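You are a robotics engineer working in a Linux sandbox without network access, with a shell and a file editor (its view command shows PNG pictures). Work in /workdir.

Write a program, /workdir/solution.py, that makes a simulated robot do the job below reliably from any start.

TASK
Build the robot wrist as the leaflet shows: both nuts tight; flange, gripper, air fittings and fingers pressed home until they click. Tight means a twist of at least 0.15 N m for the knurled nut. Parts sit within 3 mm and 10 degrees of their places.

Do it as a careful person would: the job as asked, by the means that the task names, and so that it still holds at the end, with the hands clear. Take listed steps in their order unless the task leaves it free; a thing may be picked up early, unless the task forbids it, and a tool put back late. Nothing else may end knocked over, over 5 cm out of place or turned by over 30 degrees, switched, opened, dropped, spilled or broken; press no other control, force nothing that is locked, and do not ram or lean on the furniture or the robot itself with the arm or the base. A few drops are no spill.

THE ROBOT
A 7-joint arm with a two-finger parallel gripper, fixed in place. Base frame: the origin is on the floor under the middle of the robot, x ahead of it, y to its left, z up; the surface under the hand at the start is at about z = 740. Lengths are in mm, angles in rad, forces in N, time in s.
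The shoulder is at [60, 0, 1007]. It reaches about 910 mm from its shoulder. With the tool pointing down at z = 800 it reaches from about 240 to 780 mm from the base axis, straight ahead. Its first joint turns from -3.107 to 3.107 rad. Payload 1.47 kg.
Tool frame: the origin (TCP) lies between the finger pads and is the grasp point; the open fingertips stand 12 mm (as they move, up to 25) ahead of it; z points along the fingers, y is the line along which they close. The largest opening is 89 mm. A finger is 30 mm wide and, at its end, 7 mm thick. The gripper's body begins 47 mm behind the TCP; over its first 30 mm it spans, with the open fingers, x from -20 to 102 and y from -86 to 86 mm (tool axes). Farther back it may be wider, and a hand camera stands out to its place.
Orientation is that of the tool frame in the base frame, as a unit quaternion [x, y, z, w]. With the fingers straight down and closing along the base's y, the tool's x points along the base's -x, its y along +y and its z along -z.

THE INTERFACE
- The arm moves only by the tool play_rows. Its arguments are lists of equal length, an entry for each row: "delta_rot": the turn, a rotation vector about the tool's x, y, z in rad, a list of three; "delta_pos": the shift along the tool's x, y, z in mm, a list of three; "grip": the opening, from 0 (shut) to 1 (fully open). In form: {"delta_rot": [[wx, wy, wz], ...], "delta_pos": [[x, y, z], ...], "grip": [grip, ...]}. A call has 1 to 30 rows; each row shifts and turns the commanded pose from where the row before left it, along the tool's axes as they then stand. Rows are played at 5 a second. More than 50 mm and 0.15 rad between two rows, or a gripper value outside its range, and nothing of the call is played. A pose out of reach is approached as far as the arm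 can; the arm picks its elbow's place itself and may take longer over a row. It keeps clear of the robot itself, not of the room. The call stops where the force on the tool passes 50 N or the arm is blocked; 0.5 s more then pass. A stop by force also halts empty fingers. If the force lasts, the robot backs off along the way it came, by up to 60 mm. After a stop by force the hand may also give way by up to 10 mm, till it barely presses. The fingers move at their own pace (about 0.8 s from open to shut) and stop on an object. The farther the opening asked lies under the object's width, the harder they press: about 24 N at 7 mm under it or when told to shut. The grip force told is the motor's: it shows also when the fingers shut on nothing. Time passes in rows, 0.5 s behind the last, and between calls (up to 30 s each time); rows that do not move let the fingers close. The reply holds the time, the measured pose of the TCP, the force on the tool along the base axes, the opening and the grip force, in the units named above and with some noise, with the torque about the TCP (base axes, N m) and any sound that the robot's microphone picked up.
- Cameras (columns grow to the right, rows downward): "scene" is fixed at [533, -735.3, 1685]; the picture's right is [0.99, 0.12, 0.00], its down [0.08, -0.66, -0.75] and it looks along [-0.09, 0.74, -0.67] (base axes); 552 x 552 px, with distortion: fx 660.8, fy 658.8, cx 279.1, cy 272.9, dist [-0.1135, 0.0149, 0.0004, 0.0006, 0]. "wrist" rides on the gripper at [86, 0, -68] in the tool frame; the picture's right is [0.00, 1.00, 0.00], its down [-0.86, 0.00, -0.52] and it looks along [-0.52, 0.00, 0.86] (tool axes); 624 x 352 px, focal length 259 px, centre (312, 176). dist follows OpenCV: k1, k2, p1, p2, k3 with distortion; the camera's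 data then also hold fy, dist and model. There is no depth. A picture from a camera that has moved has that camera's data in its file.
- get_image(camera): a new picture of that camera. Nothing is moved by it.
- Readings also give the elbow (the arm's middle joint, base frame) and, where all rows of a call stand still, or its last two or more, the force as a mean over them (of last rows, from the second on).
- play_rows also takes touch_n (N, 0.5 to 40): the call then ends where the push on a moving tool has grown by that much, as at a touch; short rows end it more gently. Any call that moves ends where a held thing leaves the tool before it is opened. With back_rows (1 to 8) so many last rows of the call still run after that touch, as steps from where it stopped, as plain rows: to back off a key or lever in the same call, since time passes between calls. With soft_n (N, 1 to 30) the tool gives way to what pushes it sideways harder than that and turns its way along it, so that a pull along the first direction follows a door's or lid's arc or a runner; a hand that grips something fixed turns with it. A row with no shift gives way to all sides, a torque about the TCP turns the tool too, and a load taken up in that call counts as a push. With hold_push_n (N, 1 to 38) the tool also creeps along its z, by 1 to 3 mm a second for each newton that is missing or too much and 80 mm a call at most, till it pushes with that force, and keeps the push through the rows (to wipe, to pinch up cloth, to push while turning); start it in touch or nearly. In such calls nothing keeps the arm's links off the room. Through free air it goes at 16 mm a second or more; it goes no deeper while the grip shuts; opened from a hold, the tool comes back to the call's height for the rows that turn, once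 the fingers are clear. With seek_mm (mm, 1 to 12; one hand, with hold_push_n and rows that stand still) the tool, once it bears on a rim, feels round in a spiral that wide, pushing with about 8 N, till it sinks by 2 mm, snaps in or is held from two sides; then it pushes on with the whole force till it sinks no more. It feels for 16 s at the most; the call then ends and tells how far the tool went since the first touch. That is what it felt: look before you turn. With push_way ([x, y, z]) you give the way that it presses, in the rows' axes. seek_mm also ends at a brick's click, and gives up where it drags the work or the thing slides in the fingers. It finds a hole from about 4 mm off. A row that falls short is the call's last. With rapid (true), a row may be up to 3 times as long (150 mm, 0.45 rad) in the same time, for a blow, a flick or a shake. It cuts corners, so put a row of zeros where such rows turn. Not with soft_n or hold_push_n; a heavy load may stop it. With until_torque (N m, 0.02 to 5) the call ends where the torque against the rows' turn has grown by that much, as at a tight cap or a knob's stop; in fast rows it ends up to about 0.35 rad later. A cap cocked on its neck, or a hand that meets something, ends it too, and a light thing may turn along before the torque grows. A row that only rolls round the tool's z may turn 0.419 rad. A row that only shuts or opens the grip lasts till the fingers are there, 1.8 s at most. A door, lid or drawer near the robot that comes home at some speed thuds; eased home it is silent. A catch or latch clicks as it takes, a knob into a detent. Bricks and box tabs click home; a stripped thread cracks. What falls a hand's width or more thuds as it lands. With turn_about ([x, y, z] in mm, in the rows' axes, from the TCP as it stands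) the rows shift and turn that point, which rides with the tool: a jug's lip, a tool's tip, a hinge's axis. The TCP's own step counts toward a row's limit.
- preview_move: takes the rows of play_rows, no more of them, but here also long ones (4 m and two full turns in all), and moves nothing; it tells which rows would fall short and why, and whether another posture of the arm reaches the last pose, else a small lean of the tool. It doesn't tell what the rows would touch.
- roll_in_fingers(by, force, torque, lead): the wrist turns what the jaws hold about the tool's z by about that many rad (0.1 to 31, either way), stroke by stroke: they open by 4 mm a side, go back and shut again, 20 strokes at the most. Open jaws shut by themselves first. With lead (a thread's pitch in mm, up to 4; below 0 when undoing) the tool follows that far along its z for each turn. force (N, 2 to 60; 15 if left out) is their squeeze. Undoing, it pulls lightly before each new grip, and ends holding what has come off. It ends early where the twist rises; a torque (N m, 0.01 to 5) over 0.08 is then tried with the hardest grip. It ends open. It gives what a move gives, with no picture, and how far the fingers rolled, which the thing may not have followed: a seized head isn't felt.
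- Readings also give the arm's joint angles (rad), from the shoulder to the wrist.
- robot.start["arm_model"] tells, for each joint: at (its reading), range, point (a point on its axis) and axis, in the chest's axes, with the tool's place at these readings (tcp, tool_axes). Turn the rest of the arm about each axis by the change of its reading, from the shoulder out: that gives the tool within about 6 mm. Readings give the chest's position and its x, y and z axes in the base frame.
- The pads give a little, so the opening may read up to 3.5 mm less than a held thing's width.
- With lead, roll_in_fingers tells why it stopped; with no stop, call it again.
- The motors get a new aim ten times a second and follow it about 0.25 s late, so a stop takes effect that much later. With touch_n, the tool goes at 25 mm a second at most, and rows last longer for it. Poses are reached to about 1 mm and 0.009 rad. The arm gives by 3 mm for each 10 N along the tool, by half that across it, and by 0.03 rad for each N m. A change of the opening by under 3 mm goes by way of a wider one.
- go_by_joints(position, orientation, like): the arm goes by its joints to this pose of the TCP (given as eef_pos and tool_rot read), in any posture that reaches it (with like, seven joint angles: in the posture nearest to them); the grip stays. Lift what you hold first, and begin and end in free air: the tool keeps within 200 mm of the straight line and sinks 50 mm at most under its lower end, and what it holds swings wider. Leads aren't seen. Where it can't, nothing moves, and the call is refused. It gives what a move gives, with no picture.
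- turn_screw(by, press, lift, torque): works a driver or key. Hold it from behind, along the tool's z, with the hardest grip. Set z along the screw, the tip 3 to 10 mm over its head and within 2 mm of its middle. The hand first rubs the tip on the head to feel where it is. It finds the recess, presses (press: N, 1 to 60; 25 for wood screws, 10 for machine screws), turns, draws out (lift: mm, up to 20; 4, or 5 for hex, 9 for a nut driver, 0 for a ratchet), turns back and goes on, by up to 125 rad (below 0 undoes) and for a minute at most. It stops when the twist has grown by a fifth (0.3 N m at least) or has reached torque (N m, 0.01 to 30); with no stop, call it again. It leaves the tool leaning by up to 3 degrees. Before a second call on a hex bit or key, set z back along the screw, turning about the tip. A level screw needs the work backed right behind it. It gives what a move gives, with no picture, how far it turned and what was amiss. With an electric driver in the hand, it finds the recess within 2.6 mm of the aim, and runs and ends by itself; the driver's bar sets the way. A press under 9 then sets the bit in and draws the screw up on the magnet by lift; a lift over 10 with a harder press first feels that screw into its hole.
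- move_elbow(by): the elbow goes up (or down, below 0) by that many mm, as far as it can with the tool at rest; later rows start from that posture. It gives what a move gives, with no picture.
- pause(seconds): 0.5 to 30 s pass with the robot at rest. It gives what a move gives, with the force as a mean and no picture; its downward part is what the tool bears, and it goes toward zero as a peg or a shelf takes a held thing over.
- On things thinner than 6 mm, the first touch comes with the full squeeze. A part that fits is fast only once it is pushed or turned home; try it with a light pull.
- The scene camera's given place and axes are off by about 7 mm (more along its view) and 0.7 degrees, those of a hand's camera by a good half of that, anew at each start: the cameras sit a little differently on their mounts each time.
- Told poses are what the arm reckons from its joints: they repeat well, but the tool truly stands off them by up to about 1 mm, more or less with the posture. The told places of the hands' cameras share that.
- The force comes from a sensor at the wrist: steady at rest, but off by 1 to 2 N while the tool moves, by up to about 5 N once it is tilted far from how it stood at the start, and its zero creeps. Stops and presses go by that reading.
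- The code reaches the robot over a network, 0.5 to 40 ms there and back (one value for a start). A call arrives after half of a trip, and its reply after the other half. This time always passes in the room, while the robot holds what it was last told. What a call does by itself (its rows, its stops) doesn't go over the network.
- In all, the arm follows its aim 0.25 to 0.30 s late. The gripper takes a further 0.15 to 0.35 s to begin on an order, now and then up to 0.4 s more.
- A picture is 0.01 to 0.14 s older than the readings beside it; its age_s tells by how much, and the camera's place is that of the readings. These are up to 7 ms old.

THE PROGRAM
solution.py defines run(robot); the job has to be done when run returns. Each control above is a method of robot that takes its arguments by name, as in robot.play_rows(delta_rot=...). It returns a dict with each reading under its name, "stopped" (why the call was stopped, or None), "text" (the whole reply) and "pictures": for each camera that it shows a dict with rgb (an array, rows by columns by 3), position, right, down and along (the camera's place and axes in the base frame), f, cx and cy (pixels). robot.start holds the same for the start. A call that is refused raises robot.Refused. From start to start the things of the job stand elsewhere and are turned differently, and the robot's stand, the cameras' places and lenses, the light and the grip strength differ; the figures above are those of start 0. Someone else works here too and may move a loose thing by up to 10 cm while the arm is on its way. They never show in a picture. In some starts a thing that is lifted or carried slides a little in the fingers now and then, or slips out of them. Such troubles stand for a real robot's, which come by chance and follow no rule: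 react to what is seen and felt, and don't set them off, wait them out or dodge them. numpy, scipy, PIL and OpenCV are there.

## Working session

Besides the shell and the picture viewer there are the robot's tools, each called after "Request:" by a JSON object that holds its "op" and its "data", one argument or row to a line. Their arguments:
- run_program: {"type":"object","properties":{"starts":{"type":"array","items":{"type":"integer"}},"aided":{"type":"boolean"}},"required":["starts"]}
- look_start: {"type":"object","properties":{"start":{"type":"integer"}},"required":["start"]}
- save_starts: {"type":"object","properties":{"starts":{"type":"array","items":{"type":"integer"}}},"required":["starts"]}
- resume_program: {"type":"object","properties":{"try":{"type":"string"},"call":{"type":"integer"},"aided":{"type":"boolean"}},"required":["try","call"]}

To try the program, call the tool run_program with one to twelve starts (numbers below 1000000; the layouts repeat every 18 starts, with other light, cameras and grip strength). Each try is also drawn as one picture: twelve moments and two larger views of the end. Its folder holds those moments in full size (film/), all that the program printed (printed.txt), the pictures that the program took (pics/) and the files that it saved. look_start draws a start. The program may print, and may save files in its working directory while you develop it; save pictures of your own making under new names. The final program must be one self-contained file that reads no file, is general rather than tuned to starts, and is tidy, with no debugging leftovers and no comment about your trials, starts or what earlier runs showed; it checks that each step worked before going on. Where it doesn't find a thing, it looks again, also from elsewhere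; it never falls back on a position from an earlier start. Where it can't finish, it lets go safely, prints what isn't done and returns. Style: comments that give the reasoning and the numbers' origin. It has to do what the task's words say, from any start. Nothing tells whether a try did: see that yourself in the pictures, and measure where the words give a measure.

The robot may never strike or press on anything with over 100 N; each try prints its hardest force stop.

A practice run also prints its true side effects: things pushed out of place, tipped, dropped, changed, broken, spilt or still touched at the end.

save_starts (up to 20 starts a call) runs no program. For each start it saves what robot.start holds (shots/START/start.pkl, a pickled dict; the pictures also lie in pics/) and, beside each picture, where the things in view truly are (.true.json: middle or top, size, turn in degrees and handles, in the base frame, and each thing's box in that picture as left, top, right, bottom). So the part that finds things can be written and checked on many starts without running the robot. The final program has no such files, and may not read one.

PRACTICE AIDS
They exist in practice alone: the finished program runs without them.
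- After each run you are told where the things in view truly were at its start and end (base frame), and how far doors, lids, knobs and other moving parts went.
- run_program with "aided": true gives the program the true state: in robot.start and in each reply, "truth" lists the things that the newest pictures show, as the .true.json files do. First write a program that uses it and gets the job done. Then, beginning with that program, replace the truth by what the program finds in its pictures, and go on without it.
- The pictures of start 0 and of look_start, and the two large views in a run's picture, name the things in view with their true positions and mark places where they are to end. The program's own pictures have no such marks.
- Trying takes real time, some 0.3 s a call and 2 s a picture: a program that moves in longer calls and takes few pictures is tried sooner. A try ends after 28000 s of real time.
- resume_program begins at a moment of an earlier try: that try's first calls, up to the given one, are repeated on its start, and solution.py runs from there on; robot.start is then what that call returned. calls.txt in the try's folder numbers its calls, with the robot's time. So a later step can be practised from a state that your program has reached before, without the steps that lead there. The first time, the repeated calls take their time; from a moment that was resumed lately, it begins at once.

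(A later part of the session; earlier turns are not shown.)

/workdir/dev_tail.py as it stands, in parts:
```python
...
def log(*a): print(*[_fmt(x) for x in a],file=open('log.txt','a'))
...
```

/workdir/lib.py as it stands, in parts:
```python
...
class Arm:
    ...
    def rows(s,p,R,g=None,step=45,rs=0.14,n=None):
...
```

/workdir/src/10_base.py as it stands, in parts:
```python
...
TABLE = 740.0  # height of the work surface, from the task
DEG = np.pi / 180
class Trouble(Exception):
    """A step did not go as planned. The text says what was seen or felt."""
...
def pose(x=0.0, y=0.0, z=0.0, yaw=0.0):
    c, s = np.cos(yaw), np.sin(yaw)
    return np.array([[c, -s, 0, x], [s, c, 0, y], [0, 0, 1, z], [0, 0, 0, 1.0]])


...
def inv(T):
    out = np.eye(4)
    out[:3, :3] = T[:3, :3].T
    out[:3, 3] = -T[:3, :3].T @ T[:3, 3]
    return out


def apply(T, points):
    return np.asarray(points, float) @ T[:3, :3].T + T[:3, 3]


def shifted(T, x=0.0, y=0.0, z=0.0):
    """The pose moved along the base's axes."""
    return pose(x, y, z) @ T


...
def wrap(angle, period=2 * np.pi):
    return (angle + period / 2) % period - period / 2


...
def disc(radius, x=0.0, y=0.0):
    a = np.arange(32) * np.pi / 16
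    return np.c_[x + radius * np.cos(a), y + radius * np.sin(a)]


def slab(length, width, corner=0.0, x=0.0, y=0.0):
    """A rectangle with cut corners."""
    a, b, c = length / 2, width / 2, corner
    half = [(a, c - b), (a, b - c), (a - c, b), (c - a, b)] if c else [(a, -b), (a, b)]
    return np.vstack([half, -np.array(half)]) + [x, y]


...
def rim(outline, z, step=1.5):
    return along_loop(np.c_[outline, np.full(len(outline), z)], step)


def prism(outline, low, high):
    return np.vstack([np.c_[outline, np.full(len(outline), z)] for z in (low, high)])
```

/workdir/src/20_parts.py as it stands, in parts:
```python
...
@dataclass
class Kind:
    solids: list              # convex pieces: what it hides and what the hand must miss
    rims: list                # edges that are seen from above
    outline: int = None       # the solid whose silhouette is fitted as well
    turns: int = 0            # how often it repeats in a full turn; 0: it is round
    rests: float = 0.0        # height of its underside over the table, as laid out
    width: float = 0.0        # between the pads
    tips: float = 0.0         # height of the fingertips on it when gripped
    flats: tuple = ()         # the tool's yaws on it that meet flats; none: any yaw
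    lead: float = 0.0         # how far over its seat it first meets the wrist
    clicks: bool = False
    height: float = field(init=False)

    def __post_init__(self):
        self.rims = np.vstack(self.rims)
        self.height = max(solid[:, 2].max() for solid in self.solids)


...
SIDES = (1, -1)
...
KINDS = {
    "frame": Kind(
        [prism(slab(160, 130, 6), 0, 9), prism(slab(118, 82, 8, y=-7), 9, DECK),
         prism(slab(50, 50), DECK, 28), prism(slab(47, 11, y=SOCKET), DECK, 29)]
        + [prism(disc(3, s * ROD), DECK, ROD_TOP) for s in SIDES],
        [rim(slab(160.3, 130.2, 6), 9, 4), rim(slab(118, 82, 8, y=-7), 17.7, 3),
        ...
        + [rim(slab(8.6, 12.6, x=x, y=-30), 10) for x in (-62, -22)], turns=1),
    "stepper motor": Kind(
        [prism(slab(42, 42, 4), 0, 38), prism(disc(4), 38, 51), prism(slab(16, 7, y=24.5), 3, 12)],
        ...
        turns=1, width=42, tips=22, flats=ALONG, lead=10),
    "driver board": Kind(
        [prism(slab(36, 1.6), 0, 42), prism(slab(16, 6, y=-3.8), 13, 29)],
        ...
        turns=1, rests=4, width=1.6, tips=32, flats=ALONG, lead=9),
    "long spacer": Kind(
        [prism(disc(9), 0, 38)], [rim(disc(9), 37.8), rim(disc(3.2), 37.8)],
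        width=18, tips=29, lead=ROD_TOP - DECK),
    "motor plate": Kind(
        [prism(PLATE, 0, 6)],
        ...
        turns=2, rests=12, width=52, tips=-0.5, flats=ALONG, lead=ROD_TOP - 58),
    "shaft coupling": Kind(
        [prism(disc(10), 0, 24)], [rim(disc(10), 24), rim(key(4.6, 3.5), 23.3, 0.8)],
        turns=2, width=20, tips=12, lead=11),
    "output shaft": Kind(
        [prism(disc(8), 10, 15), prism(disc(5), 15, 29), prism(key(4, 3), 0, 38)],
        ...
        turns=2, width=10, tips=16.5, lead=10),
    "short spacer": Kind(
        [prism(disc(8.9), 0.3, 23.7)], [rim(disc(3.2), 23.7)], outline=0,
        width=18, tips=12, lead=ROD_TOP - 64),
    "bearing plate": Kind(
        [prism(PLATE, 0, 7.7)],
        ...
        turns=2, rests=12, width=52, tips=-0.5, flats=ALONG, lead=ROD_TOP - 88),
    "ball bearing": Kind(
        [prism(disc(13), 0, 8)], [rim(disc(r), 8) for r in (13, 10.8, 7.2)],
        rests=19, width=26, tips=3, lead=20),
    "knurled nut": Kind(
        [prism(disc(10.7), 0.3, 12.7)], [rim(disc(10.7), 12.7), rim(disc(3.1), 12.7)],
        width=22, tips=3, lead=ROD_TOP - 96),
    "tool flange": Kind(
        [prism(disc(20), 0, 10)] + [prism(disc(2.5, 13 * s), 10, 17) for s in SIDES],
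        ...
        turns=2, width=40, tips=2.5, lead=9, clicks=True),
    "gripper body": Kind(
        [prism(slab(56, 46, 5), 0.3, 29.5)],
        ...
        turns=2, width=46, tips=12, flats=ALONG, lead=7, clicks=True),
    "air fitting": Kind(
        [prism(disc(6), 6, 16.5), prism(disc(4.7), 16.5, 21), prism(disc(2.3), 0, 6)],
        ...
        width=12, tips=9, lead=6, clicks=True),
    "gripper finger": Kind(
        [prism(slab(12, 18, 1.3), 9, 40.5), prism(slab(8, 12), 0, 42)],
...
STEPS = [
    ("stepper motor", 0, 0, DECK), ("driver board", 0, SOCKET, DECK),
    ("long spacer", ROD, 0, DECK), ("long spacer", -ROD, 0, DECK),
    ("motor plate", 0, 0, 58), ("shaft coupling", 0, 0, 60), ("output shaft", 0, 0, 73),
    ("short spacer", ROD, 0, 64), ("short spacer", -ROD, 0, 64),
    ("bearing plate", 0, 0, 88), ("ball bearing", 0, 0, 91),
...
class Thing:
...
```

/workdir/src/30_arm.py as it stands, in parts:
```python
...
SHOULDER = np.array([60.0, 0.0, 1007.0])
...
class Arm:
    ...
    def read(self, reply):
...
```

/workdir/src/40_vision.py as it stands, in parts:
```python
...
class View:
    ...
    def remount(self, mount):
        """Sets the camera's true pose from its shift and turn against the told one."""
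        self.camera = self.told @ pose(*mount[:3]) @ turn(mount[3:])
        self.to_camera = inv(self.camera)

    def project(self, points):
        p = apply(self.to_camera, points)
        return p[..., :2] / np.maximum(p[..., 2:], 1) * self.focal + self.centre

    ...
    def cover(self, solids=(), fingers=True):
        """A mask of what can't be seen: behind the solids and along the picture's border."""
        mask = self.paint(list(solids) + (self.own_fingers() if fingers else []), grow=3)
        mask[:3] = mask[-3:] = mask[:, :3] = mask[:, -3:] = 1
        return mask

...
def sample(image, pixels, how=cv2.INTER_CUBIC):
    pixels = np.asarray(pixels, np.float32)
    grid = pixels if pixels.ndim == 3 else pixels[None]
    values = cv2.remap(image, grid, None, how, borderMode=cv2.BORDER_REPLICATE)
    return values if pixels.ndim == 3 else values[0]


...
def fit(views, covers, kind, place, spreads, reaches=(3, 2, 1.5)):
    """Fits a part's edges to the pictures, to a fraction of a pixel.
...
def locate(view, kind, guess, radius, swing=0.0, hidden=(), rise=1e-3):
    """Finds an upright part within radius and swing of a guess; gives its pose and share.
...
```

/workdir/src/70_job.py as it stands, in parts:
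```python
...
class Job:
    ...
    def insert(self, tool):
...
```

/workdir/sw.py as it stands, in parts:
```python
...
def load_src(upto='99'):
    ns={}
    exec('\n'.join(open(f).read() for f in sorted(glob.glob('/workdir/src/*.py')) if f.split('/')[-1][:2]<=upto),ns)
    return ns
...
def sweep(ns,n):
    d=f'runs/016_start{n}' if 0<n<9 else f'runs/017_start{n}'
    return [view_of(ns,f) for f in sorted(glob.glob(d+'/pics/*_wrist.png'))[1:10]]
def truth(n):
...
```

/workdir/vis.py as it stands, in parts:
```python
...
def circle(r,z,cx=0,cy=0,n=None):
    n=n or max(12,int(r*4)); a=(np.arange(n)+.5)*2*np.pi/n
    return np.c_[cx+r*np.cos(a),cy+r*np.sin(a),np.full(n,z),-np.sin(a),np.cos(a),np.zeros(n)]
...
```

View /workdir/tmp/a.png

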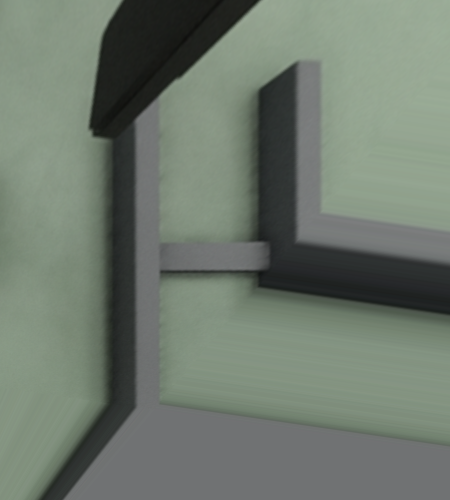

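```bash
cd /workdir && python3 - <<'EOF'
s=open('src/20_parts.py').read()
s=s.replace('''class Kind:
    solids: list ''','''class Kind:
    colour: str
    solids: list ''')
for n,c in {"frame":"any","holder":"grey","stepper motor":"grey","driver board":"green","long spacer":"grey","motor plate":"grey","shaft coupling":"orange","output shaft":"grey","short spacer":"black","bearing plate":"black","ball bearing":"grey","knurled nut":"yellow","tool flange":"grey","gripper body":"red","air fitting":"blue","gripper finger":"red"}.items():
    s=s.replace('"%s": Kind(\n        ['%n,'"%s": Kind(\n        "%s", ['%(n,c))
s=s.replace('''    "stepper motor": Kind(''','''    "plate rest": Kind(
        "grey", [prism(slab(10, 150, x=32 * s), 0, 12) for s in SIDES] + [prism(slab(54, 12), 0, 3)],
        [rim(slab(10, 150, x=32 * s), 12, 4) for s in SIDES], turns=2),
    "stepper motor": Kind(''')
open('src/20_parts.py','w').write(s)
EOF
cat > src/50_survey.py <<'EOF'
# ------------------------------------------------------------------- surveying the table

CELL = 2.0                                # mm to a cell of the chart
CORNER, CELLS = (-300, -800), (680, 900)  # it covers all that the arm reaches ahead of it
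# The way in which a colour differs from the table's, in the plane of log(R/G), log(B/G).
HUES = {"grey": 45, "red": -3, "orange": -36, "yellow": -68, "blue": 115, "green": -150}


def to_cells(points):
    return (np.asarray(points, float)[..., :2] - CORNER) / CELL


def from_cells(cells):
    return np.asarray(cells, float) * CELL + CORNER


def off_table(view):
    """How each pixel's two hue values and brightness differ from the bare table's near it.

    The table is a pale but very even green. None if the picture shows too little of it.
    """
    r, g, b = cv2.split(np.log(cv2.GaussianBlur(view.rgb.astype(np.float32), (0, 0), 0.7) + 12))
    tones = cv2.merge([r - g, b - g, (r + g + b) / 3])
    greenish = (g - (r + b) / 2 > 0.06) & (g > 4.3)
    if greenish.mean() < 0.05:
        return None
    usual = np.median(tones[greenish], 0)
    bare = (greenish & (np.abs(tones - usual) < [0.05, 0.05, 0.3]).all(2)).astype(np.float32)
    weight = cv2.GaussianBlur(bare, (0, 0), 15)[..., None]
    local = cv2.GaussianBlur((tones - usual) * bare[..., None], (0, 0), 15) / (weight + 0.02)
    return tones - usual - local


class Chart:
    """Pictures from several places, laid onto the table's surface.

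    In each layer a thing shows as the shadow that it would cast from the camera. It
    stands where these shadows overlap, and their lengths tell its height.
    """

    def __init__(self, views):
        x, y = np.meshgrid(*[np.arange(n) for n in CELLS])
        floor = np.dstack([from_cells(np.dstack([x, y])), np.full(x.shape, TABLE)])
        self.eyes, self.tones, self.open, self.filled = [], [], [], []
        for view in views:
            tones = off_table(view)
            if tones is None:
                continue
            pixels = np.clip(view.project(floor), -10, 1000)
            tones = sample(tones, pixels, cv2.INTER_LINEAR)
            # Bare metal differs from the table by 0.15 in hue, less where it mirrors it.
            # Shade darkens the table by up to 0.25.
            shade = np.maximum(0, np.abs(tones[..., 2] + 0.05) - 0.12) / 0.4
            self.filled.append(np.minimum(1, np.hypot(np.hypot(tones[..., 0], tones[..., 1]) / 0.09, shade)))
            self.open.append(sample(view.cover(), pixels, cv2.INTER_NEAREST) == 0)
            self.tones.append(tones)
            self.eyes.append(view.camera[:3, 3])
        if not self.eyes:
            raise Trouble("the table is not in sight")
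        bare = np.any([seen & (filled < 0.3) for seen, filled in zip(self.open, self.filled)], 0)
        bare = cv2.morphologyEx(bare.astype(np.uint8), cv2.MORPH_OPEN, np.ones((9, 9)))
        contours = cv2.findContours(bare, cv2.RETR_EXTERNAL, cv2.CHAIN_APPROX_SIMPLE)[0]
        table = cv2.fillConvexPoly(0 * bare, cv2.convexHull(max(contours, key=cv2.contourArea)), 1)
        self.table = cv2.erode(table, np.ones((5, 5))) > 0
        self.open = [seen & self.table for seen in self.open]

    def taken(self):
        """Cells that something not yet accounted for covers in all pictures of them."""
        count = np.sum(self.open, 0)
        mean = np.sum([f * seen for f, seen in zip(self.filled, self.open)], 0) / np.maximum(count, 1)
        least = np.min([np.where(seen, f, 1) for f, seen in zip(self.filled, self.open)], 0)
        return ((mean > 0.5) & (least > 0.25)).astype(np.uint8)

    def shadow(self, layer, solids, corner=(0, 0), cells=CELLS):
        eye, mask = self.eyes[layer], np.zeros(cells[::-1], np.uint8)
        for solid in solids:
            cast = eye + (solid - eye) * (TABLE - eye[2]) / np.minimum(solid[:, 2:] - eye[2], -30)
            hull = cv2.convexHull((to_cells(cast) - corner).astype(np.float32))
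            cv2.fillConvexPoly(mask, np.round(hull * 16).astype(np.int32), 1, shift=4)
        return mask

    def account_for(self, solids):
        for layer, seen in enumerate(self.open):
            seen &= cv2.dilate(self.shadow(layer, solids), np.ones((5, 5))) == 0

    def evidence(self, layer, window, colour):
        """For each cell: 1 for that colour, 0 for another or none, -1 for bare table."""
        a, b, light = cv2.split(self.tones[layer][window])
        filled, size = self.filled[layer][window], np.hypot(a, b)
        dark = np.clip((-0.45 - light) / 0.4, 0, 1)
        if colour in ("any", "black"):
            match = dark * (size < 0.25) if colour == "black" else 1.0
        else:
            off = np.abs(wrap(np.arctan2(b, a) - HUES[colour] * DEG)) / DEG
            match = ((size < 0.25) * (1 - 0.5 * dark) if colour == "grey"
                     else np.clip((28 - off) / 16, 0, 1) * (size > 0.1))
        return ((filled * match - (1 - filled)) * self.open[layer][window]).astype(np.float32)

    def match(self, name, stance, spot, radius):
        """Where near the spot such a thing explains the pictures best.

        Gives the evidence that it covers, that as a share of all it covers, and the thing.
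        """
        kind = KINDS[name]
        size = max(np.linalg.norm(apply(stance, solid)[:, :2], axis=1).max() for solid in kind.solids)
        top = max(apply(stance, solid)[:, 2].max() for solid in kind.solids)
        slack, half = int(radius / CELL) + 1, int((size + 1.5 * min(top, 55)) / CELL) + 2
        middle = np.clip(np.round(to_cells(spot)).astype(int), half + slack, np.array(CELLS) - half - slack - 1)
        window = tuple(slice(m - half - slack, m + half + slack + 1) for m in middle[::-1])
        layers = [(i, self.evidence(i, window, kind.colour))
                  for i, seen in enumerate(self.open) if seen[window].any()]
        repeats = (kind.turns if stance[2, 2] > 0.99 else 1)
        count = int(min(60, 2 * np.pi * size / 5) / repeats) if repeats else 1
        best = (-np.inf, None)
        for yaw in np.arange(count) * 2 * np.pi / count / max(repeats, 1):
            thing = Thing(name, pose(*from_cells(middle), TABLE, yaw) @ stance)
            solids, gains = thing.solids(), np.zeros((2 * slack + 1,) * 2, np.float32)
            for i, evidence in layers:
                mask = self.shadow(i, solids, middle - half, (2 * half + 1,) * 2)
                gains += cv2.matchTemplate(evidence, mask.astype(np.float32), cv2.TM_CCORR)
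            _, gain, _, at = cv2.minMaxLoc(gains)
            if gain > best[0]:
                best = (gain, Thing(name, shifted(thing.pose, *((np.array(at) - slack) * CELL))))
        gain, thing = best
        corner, solids = middle - half - slack, thing.solids()
        area = sum((self.shadow(i, solids, corner, evidence.shape) & self.open[i][window]).sum()
                   for i, evidence in layers)
        return gain, gain / max(area, 1), thing

    def leaflet(self):
        """The leaflet as a solid, from its foot: the longest straight edge on the table.

        It is an A3 sheet that leans back by 28 degrees against its prop.
        """
        taken = self.taken()
        count, labels, stats, _ = cv2.connectedComponentsWithStats(taken)
        bare = np.any(self.open, 0) & (taken == 0)
        border = cv2.dilate(bare.astype(np.uint8), np.ones((3, 3))) > 0
        best = (0, None)
        for label in np.argsort(-stats[:, cv2.CC_STAT_AREA])[:5]:
            points = from_cells(np.argwhere((labels == label) & border & (taken > 0))[:, ::-1])
            if not len(points):
                continue
            ahead = np.arctan2(*(points.mean(0) - SHOULDER[:2])[::-1])
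            for yaw in ahead + np.arange(-45, 45, 0.5) * DEG:
                depth, along = (points @ pose(yaw=yaw)[:2, :2]).T
                near = np.abs(depth - np.percentile(depth, 10)) < 4
                length = len(np.unique(along[near] // 10)) * 10
                if length > best[0]:
                    best = (length, yaw, depth[near].mean(), along[near].min(), along[near].max())
        if best[0] < 200:  # no other thing has so long an edge
            return None
        _, yaw, foot, first, last = best
        ends = (min(first, last - 420), max(last, first + 420))
        return apply(pose(0, 0, TABLE, yaw), [(foot + x, y, z) for z, xs in ((0, (0, 200)), (265, (138, 142)))
                                               for x, y in zip(xs + xs[::-1], np.repeat(ends, 2))])

    def find(self, names):
        """Explains what is on the table by the named things, the thickest patch first.

        Gives those that it found, and the spots and radii of patches that match none.
        """
        names, found, strays = list(names), [], []
        for _ in range(len(names) + 15):
            depth = cv2.distanceTransform(self.taken(), cv2.DIST_L2, 5) * CELL
            _, thickness, _, cell = cv2.minMaxLoc(depth)
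            if thickness < 3:
                break
            spot, trials = from_cells(cell), []
            for name in sorted(set(names)):
                kind = KINDS[name]
                size = max(np.abs(solid[:, :2]).max() for solid in kind.solids)
                if size > 0.6 * thickness and (size < 6 * thickness or name == "plate rest"):
                    trials.append(self.match(name, pose(z=kind.rests), spot, 8 + 0.8 * size))
            gain, share, thing = max((t for t in trials if t[1] > 0.3), key=lambda t: t[0] * t[1], default=(0, 0, None))
            if thing:
                thing.share = share
                found.append(thing)
                names.remove(thing.name)
                self.account_for(thing.solids())
            else:
                strays.append((spot, thickness))
                self.account_for([prism(disc(thickness + 2, *spot), TABLE, TABLE + 1)])
        return found, strays


EOF
cat > tsurvey.py <<'EOF'
import sys,time
from sw import *
ns=load_src('50'); globals().update(ns)
names=['frame','holder','plate rest']+[s[0] for s in STEPS if s[0] not in('driver board','ball bearing')]
ims=[]
for n in map(int,sys.argv[1:]):
    V=sweep(ns,n); t0=time.time(); c=Chart(V); tk=c.taken()
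    im=np.dstack([np.where(c.table,60+150*tk,0)]*3).astype(np.uint8); im[c.table&~np.any(c.open,0)]=(80,0,0)
    L=c.leaflet()
    if L is not None:
        c.account_for([L]); cv2.polylines(im,[to_cells(L[:4]).astype(np.int32)],1,(0,255,255))
    found,strays=c.find(names); dt=time.time()-t0
    T=truth(n); out=[]
    miss=list(names)
    for f in found:
        miss.remove(f.name)
        d=[np.hypot(*(f.pose[:2,3]-t['centre'][:2])) for t in T if t['name'].replace('wrist ','')==f.name]
        if d and min(d)>6 and f.name not in('air fitting','gripper finger'): out.append('%s off %.0f'%(f.name,min(d)))
        cv2.putText(im,'%s%.0f'%(f.name.split()[0][:2]+f.name.split()[-1][0],f.share*100),tuple(to_cells(f.pose[:2,3]).astype(int)+[4,-4]),0,.33,(0,255,0))
        for s in f.solids()[:2]: cv2.polylines(im,[to_cells(s[:len(s)//2]).round().astype(np.int32)],1,(0,0,255))
    for s,r in strays: cv2.circle(im,tuple(to_cells(s).astype(int)),int(r/2)+3,(255,0,255))
    print(n,'%.0fs'%dt,'miss',miss,out,'strays',[round(r) for s,r in strays],'leaflet',L is not None and round(np.linalg.norm(L[0]-L[3])),'min share %.2f'%min(f.share for f in found))
    ims.append(im[170:860,100:650])
if ims: ims+= [ims[0]*0]*(-len(ims)%3); cv2.imwrite('tmp/a.png',np.vstack([np.hstack(ims[i:i+3]) for i in range(0,min(len(ims),6),3)]))
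EOF
python3 tsurvey.py 0 1 2 14 16 3
```

```text
0 11s miss ['long spacer', 'air fitting', 'air fitting'] ['stepper motor off 6', 'long spacer off 306'] strays [6, 6, 4] leaflet 424 min share 0.37
1 12s miss ['long spacer', 'air fitting', 'air fitting', 'gripper finger'] ['bearing plate off 6', 'gripper body off 6', 'stepper motor off 6', 'knurled nut off 7', 'short spacer off 399', 'short spacer off 419', 'long spacer off 344', 'output shaft off 96'] strays [6, 4, 4] leaflet 423 min share 0.36
2 11s miss [] ['bearing plate off 9', 'short spacer off 464', 'short spacer off 429', 'long spacer off 503', 'output shaft off 589', 'long spacer off 479'] strays [8, 7, 6, 6, 6, 6, 6, 6, 4, 4, 4] leaflet 427 min share 0.45
14 9s miss ['air fitting', 'air fitting', 'gripper finger'] ['knurled nut off 10', 'knurled nut off 9', 'short spacer off 7', 'output shaft off 320', 'long spacer off 533', 'long spacer off 496', 'short spacer off 281'] strays [4, 4] leaflet 429 min share 0.32
16 9s miss ['air fitting'] ['frame off 6', 'motor plate off 6', 'tool flange off 6', 'knurled nut off 7', 'knurled nut off 7', 'long spacer off 467', 'output shaft off 423', 'long spacer off 117', 'short spacer off 148'] strays [7, 6, 6, 6, 6, 6, 6, 6, 6, 6, 6, 4, 4, 4, 4, 4] leaflet 421 min share 0.40
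3 12s miss ['air fitting', 'air fitting', 'gripper finger', 'gripper finger'] ['frame off 9', 'motor plate off 8', 'bearing plate off 9', 'gripper body off 8', 'stepper motor off 9', 'knurled nut off 11', 'tool flange off 137', 'long spacer off 516', 'output shaft off 294', 'knurled nut off 8', 'long spacer off 526', 'short spacer off 314', 'short spacer off 385'] strays [6, 4, 4] leaflet 440 min share 0.30
```

View /workdir/tmp/a.png

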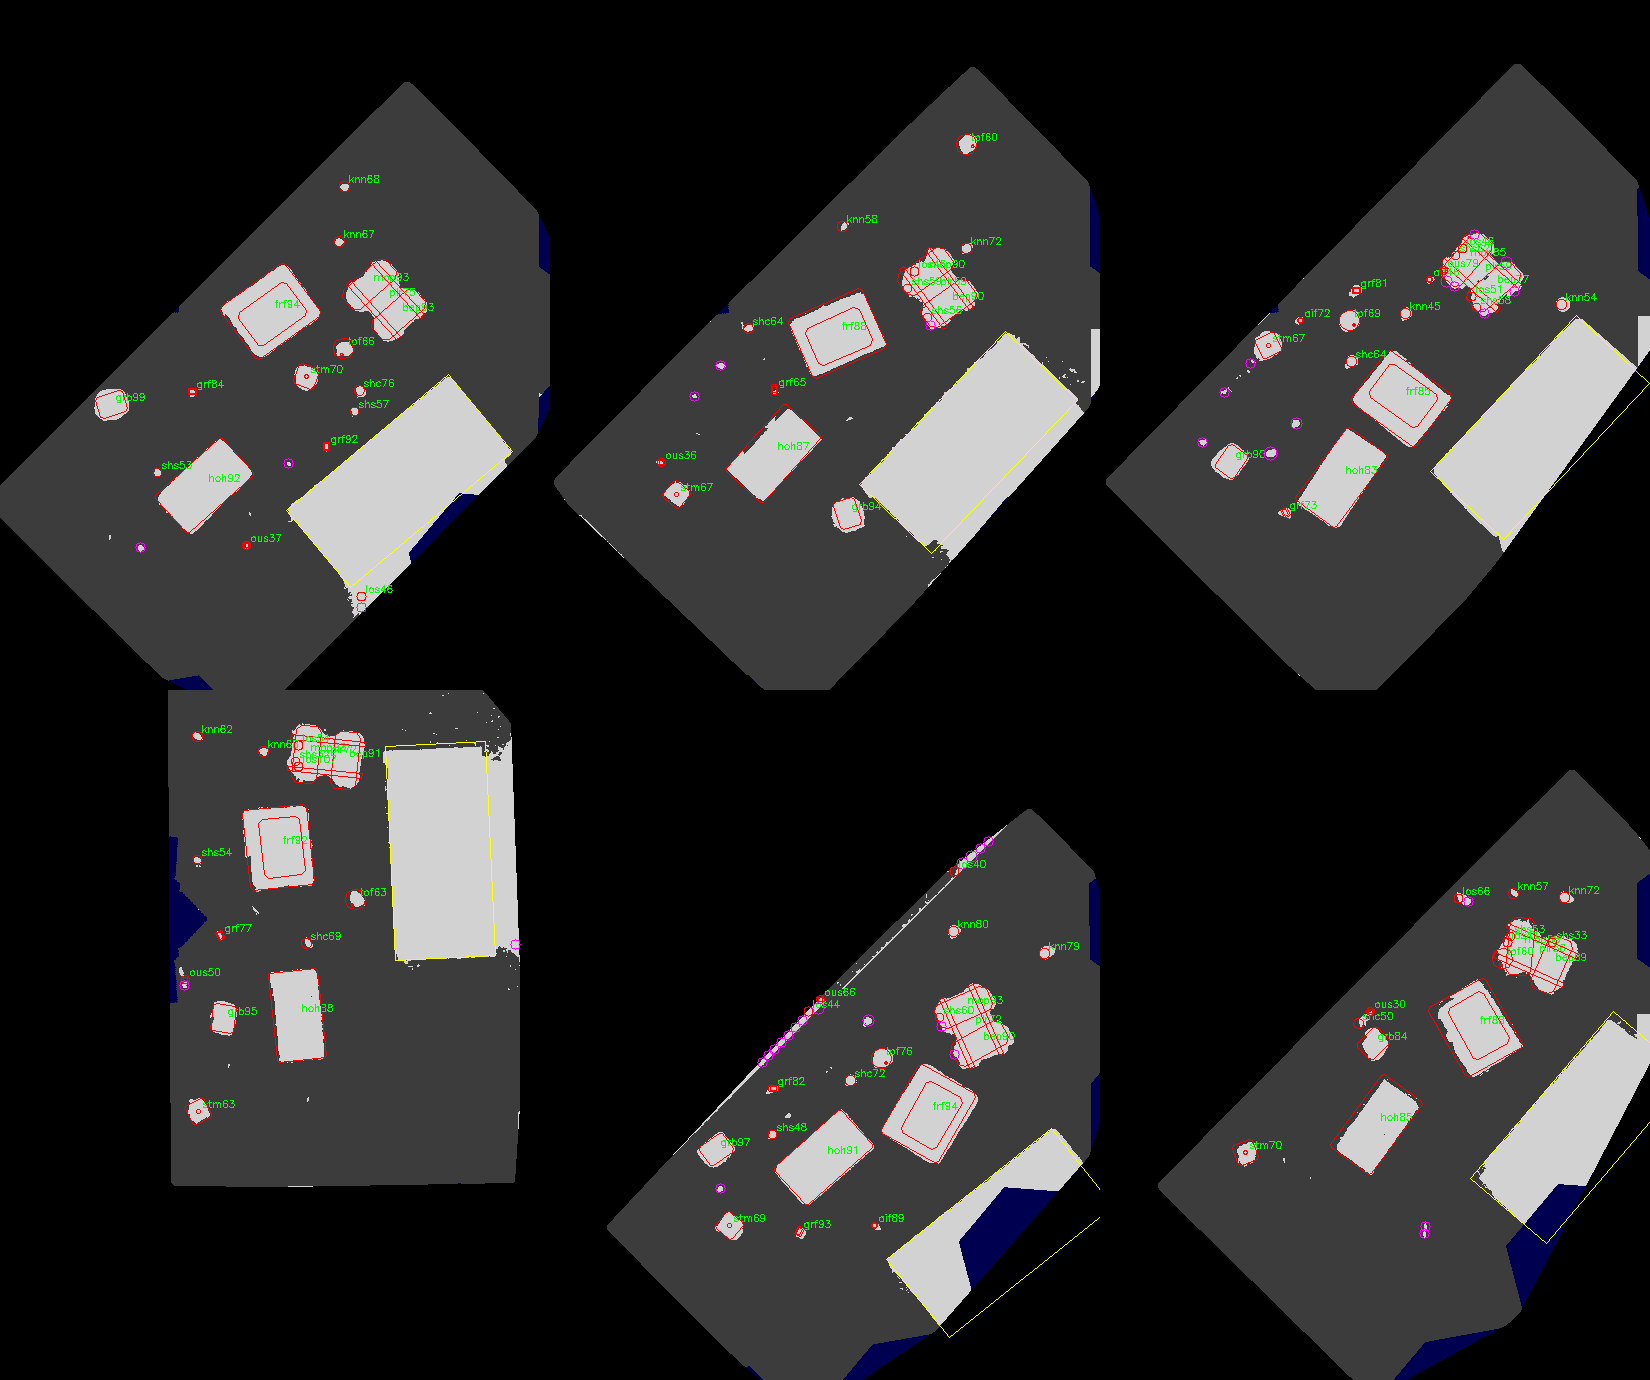

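```bash
cd /workdir && cat > tmp/cal.py <<'EOF'
import sys,time; sys.path.insert(0,'.')
from sw import *
ns=load_src('50'); globals().update(ns)
np.set_printoptions(precision=1,suppress=True,linewidth=200)
out={}
for n in range(18):
    V=sweep(ns,n); T=truth(n)
    t=[t for t in T if t['name']=='wrist frame'][0]; P=pose(*t['centre'][:2],740,t['yaw']*DEG); k=KINDS['frame']
    W=[v for v in V if (sample(v.cover(),v.project(apply(P,k.rims[:,:3])),cv2.INTER_NEAREST)==0).mean()>.5]
    before=[(inv(P)@locate(v,k,P,15)[0])[:2,3] for v in W]
    covers=[v.cover() for v in W]
    def place(x):
        for v in W: v.remount(x)
        return P
    x,share=fit(W,covers,k,place,np.array([4]*3+[.4*DEG]*3),(10,8,6,4,3,2,1.5,1.5)); place(x); out[n]=x
    after=[(inv(P)@locate(v,k,P,15)[0])[:2,3] for v in W]
    print(n,x[:3],x[3:]/DEG,'%.2f'%share,'before',np.hypot(*np.array(before).T),'after',np.hypot(*np.array(after).T))
pickle.dump(out,open('tmp/mounts.pkl','wb'))
EOF
python3 tmp/cal.py
```

```text
0 [-0.1  1.5  4.3] [ 0.2 -0.1 -0.3] 0.80 before [2.7 0.4 3.3 0.6] after [0.1 0.1 0.1 0.1]
1 [ 1.4 -1.8 -3.3] [ 0.4  0.4 -0.2] 0.94 before [6.1 5.7 6.7 9.3 9.8] after [0.4 0.4 0.2 0.4 0.2]
2 [ -0.1   0.9 -12.4] [ 0.3  0.2 -0.2] 0.87 before [ 8.   7.   4.8  4.9  9.1 16.7 16.9] after [0.4 0.2 0.4 0.4 0.6 0.4 3.9]
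3 [-2.4 -7.1  0.3] [ 0.1 -0.4  0. ] 0.94 before [10.6 10.9  8.6 10.1 11.4] after [0.2 0.2 0.2 0.3 0.3]
4 [ 0.6 -1.3 -0.9] [ 0.1 -0.   0.1] 0.79 before [3.2 3.  3.2 2.7 1.6 1.8] after [0.1 0.4 0.7 0.2 0.1 0.2]
5 [ 3.4  1.1 -4.2] [-0.  -0.3 -0. ] 0.83 before [4.7 0.3 2.7 4.7] after [0.  0.4 0.1 0.2]
6 [ 2.2  6.6 -2.3] [-0.2  0.2 -0.3] 0.89 before [10.8 11.3  7.6  7.6  7.1 10.9 10.4] after [0.6 0.6 0.2 0.9 0.2 0.3 0.5]
7 [  2.    4.1 -16. ] [0.  0.2 0.2] 0.81 before [12.4 10.3  5.9 13.7 17.3] after [0.3 0.3 0.4 0.8 0.2]
8 [ 0.4  1.4 -1.8] [0.  0.2 0.1] 0.84 before [ 1.8  2.3  1.5  2.4  3.9  5.8 12. ] after [0.4 0.6 0.7 0.2 0.2 0.4 5.8]
9 [-2.5  3.5 -3.7] [ 0.  -0.2 -0.1] 0.71 before [10.   9.3  4.5  6.4  4.   3. ] after [0.6 1.4 0.5 1.7 0.4 1.4]
10 [0.3 4.1 3.3] [-0.2  0.1  0.2] 0.92 before [6.8 5.1 6.4 6.4 7.5] after [0.5 0.6 1.1 0.3 0.4]
11 [-0.2  3.2  5.4] [ 0.3  0.1 -0.1] 0.78 before [5.  2.5 3.3 1.9 3.5 6.8] after [0.3 0.6 0.5 2.  0.1 0.4]
12 [-4.7 -0.5  2.2] [-0.1 -0.   0. ] 0.94 before [2.9 3.7 3.4 5.7 6.4 7.2] after [0.3 0.2 0.2 0.1 0.4 0.2]
13 [ 2.6 -0.1  6.3] [ 0.  -0.2  0.2] 0.87 before [6.2 4.1 2.8 4.4 9.3] after [0.4 0.4 0.3 0.3 0.1]
14 [-0.1  3.5  5.3] [ 0.3 -0.5  0.1] 0.92 before [ 1.4  3.9 10.1] after [0.2 0.1 0.2]
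15 [-1.  -0.5  5.2] [-0.4  0.5 -0.5] 0.91 before [12.  10.1  7.6  2.7  2.1  4. ] after [0.6 0.3 0.2 0.3 0.3 0.1]
16 [4.2 3.9 1.1] [-0.1  0.   0. ] 0.91 before [7.3 6.1 6.4] after [0.1 0.7 0.2]
17 [ 3.9 -0.2 -1.6] [ 0.3 -0.4 -0. ] 0.91 before [1.7 2.1 2.7 3.6] after [0.1 0.2 0.2 0.2]
```

```bash
cd /workdir && sed -i "s/    V=sweep(ns,n); t0=time.time(); c=Chart(V)/    V=sweep(ns,n); [v.remount(pickle.load(open('tmp\/mounts.pkl','rb'))[n]) for v in V]; t0=time.time(); c=Chart(V)/" tsurvey.py && (python3 tsurvey.py 6 7 8 9 10 11 12 13 15 > tmp/o1.txt & python3 tsurvey.py 4 5 17 > tmp/o2.txt; wait; python3 tsurvey.py 0 1 2 14 16 3; cat tmp/o1.txt tmp/o2.txt)
```

```text
0 10s miss [] ['long spacer off 384', 'long spacer off 351', 'output shaft off 592'] strays [8, 7, 6, 6, 6, 6, 4, 4, 4, 4, 4, 4, 4] leaflet 420 min share 0.46
1 10s miss [] ['long spacer off 354', 'output shaft off 509', 'long spacer off 339'] strays [6, 4, 4, 4] leaflet 423 min share 0.38
2 10s miss [] ['long spacer off 492', 'long spacer off 487', 'output shaft off 614'] strays [6, 4, 4, 4, 4, 4, 4, 4] leaflet 421 min share 0.45
14 10s miss ['air fitting', 'air fitting'] ['output shaft off 324', 'long spacer off 478'] strays [6, 4, 4, 4, 4, 4, 4] leaflet 421 min share 0.47
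16 12s miss ['air fitting'] ['long spacer off 128', 'output shaft off 366', 'long spacer off 483', 'short spacer off 132'] strays [7, 7, 7, 7, 7, 7, 6, 6, 6, 6, 6, 4, 4, 4, 4, 4] leaflet 424 min share 0.35
3 12s miss ['air fitting'] ['motor plate off 7', 'long spacer off 515', 'long spacer off 490'] strays [6, 4, 4, 4, 4, 4] leaflet 423 min share 0.40
6 13s miss [] ['output shaft off 324', 'long spacer off 254', 'long spacer off 295'] strays [6, 6, 4, 4, 4] leaflet 420 min share 0.41
7 13s miss ['long spacer', 'air fitting', 'air fitting'] ['output shaft off 154', 'long spacer off 387'] strays [6, 6, 4, 4, 4, 4, 4] leaflet 423 min share 0.31
8 12s miss [] ['motor plate off 8', 'output shaft off 298', 'long spacer off 184', 'long spacer off 193'] strays [6, 4, 4] leaflet 420 min share 0.35
9 7s miss ['long spacer', 'long spacer', 'shaft coupling', 'output shaft', 'short spacer', 'short spacer', 'knurled nut', 'knurled nut', 'air fitting', 'air fitting', 'gripper finger', 'gripper finger'] ['motor plate off 123', 'bearing plate off 31', 'stepper motor off 200', 'tool flange off 641'] strays [42, 40, 36, 36, 34, 34, 32, 30, 25, 25, 25, 24, 24, 23, 22, 22, 21, 21, 20, 20, 20, 19, 18, 18, 17, 17, 16] leaflet 421 min share 0.45
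10 11s miss [] ['output shaft off 610', 'long spacer off 408', 'long spacer off 362'] strays [4, 4, 4, 4, 4, 4] leaflet 421 min share 0.33
11 12s miss [] ['long spacer off 354', 'long spacer off 323'] strays [4, 4, 4, 4] leaflet 426 min share 0.44
12 12s miss ['long spacer', 'long spacer'] [] strays [4, 4] leaflet 421 min share 0.41
13 12s miss [] ['long spacer off 378', 'long spacer off 321'] strays [7, 6, 4, 4, 4, 4, 4, 4, 4, 4] leaflet 425 min share 0.38
15 10s miss [] ['long spacer off 358', 'output shaft off 400', 'long spacer off 308'] strays [6, 6, 6, 4, 4, 4, 4] leaflet 421 min share 0.51
4 13s miss [] ['long spacer off 315', 'long spacer off 379'] strays [6, 6, 6, 4, 4, 4] leaflet 422 min share 0.43
5 13s miss [] ['long spacer off 513', 'long spacer off 483', 'output shaft off 305'] strays [6, 4, 4, 4, 4, 4, 4, 4, 4, 4] leaflet 424 min share 0.35
17 13s miss ['air fitting'] ['motor plate off 14', 'long spacer off 323', 'output shaft off 554', 'long spacer off 248'] strays [18, 6, 4, 4, 4, 4, 4, 4] leaflet 421 min share 0.44
```

View /workdir/tmp/a.png

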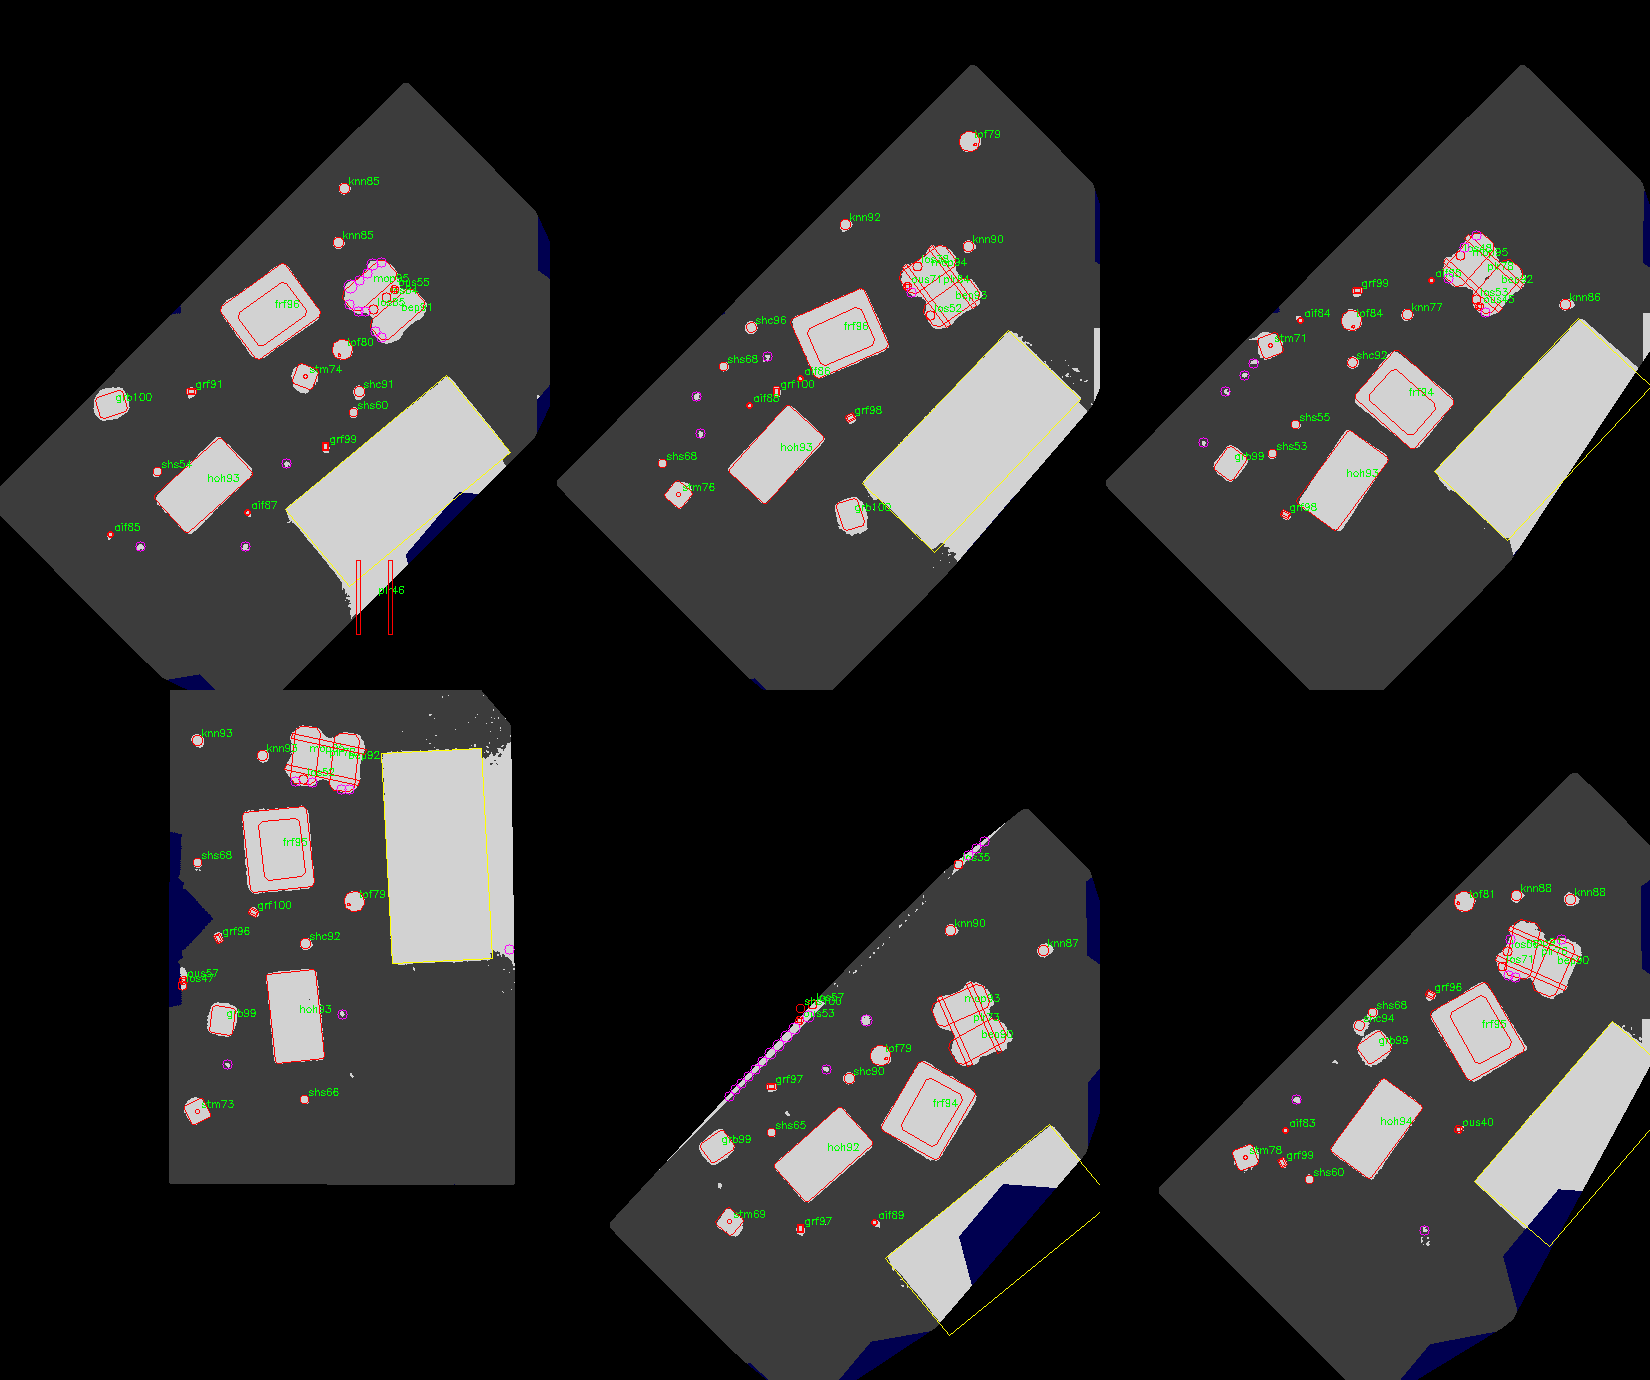

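```bash
cd /workdir && cat > tmp/sil.py <<'EOF'
import sys,time; sys.path.insert(0,'.')
from sw import *
ns=load_src('50'); globals().update(ns)
M=pickle.load(open('tmp/mounts.pkl','rb')); rows=[]
def col(t): return np.clip(np.dstack([128+t[...,2]*250,128+np.hypot(t[...,0],t[...,1])*0,128+0*t[...,0]]),0,255)
for n in (9,7,12,16,3,13):
    V=sweep(ns,n); T=truth(n); row=[[],[],[]]
    for nm in ('long spacer','output shaft'):
        t=[t for t in T if t['name']==nm][0]; k=0
        for v in V:
            v.remount(M[n]); uv=v.project(np.array(t['centre'],float)); o=off_table(v)
            if o is None or not(20<uv[0]<604 and 20<uv[1]<332) or v.cover()[int(uv[1]),int(uv[0])] or k>=3: continue
            k+=1; cr=lambda im: cv2.resize(cv2.getRectSubPix(im,(44,44),tuple(map(float,uv))),(88,88),interpolation=cv2.INTER_NEAREST)
            g=lambda a: np.dstack([np.clip(a,0,255).astype(np.uint8)]*3)
            row[0].append(cr(v.rgb[:,:,::-1].copy())); row[1].append(cr(g(np.hypot(o[...,0],o[...,1])*2000))); row[2].append(cr(g(160+o[...,2]*400)))
        for r in row: r+=[np.zeros((88,88,3),np.uint8)]*(3-k)
    rows.append(np.vstack([np.hstack(r) for r in row]))
im=np.vstack([np.hstack(rows[:3]),np.hstack(rows[3:])])
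V=sweep(ns,9); top=np.hstack([cv2.resize(V[i].rgb[:,:,::-1],(528,298)) for i in (3,5,6)])
cv2.imwrite('tmp/a.png',np.vstack([top,im]))
EOF
python3 tmp/sil.py
```

```text
(no output)
```

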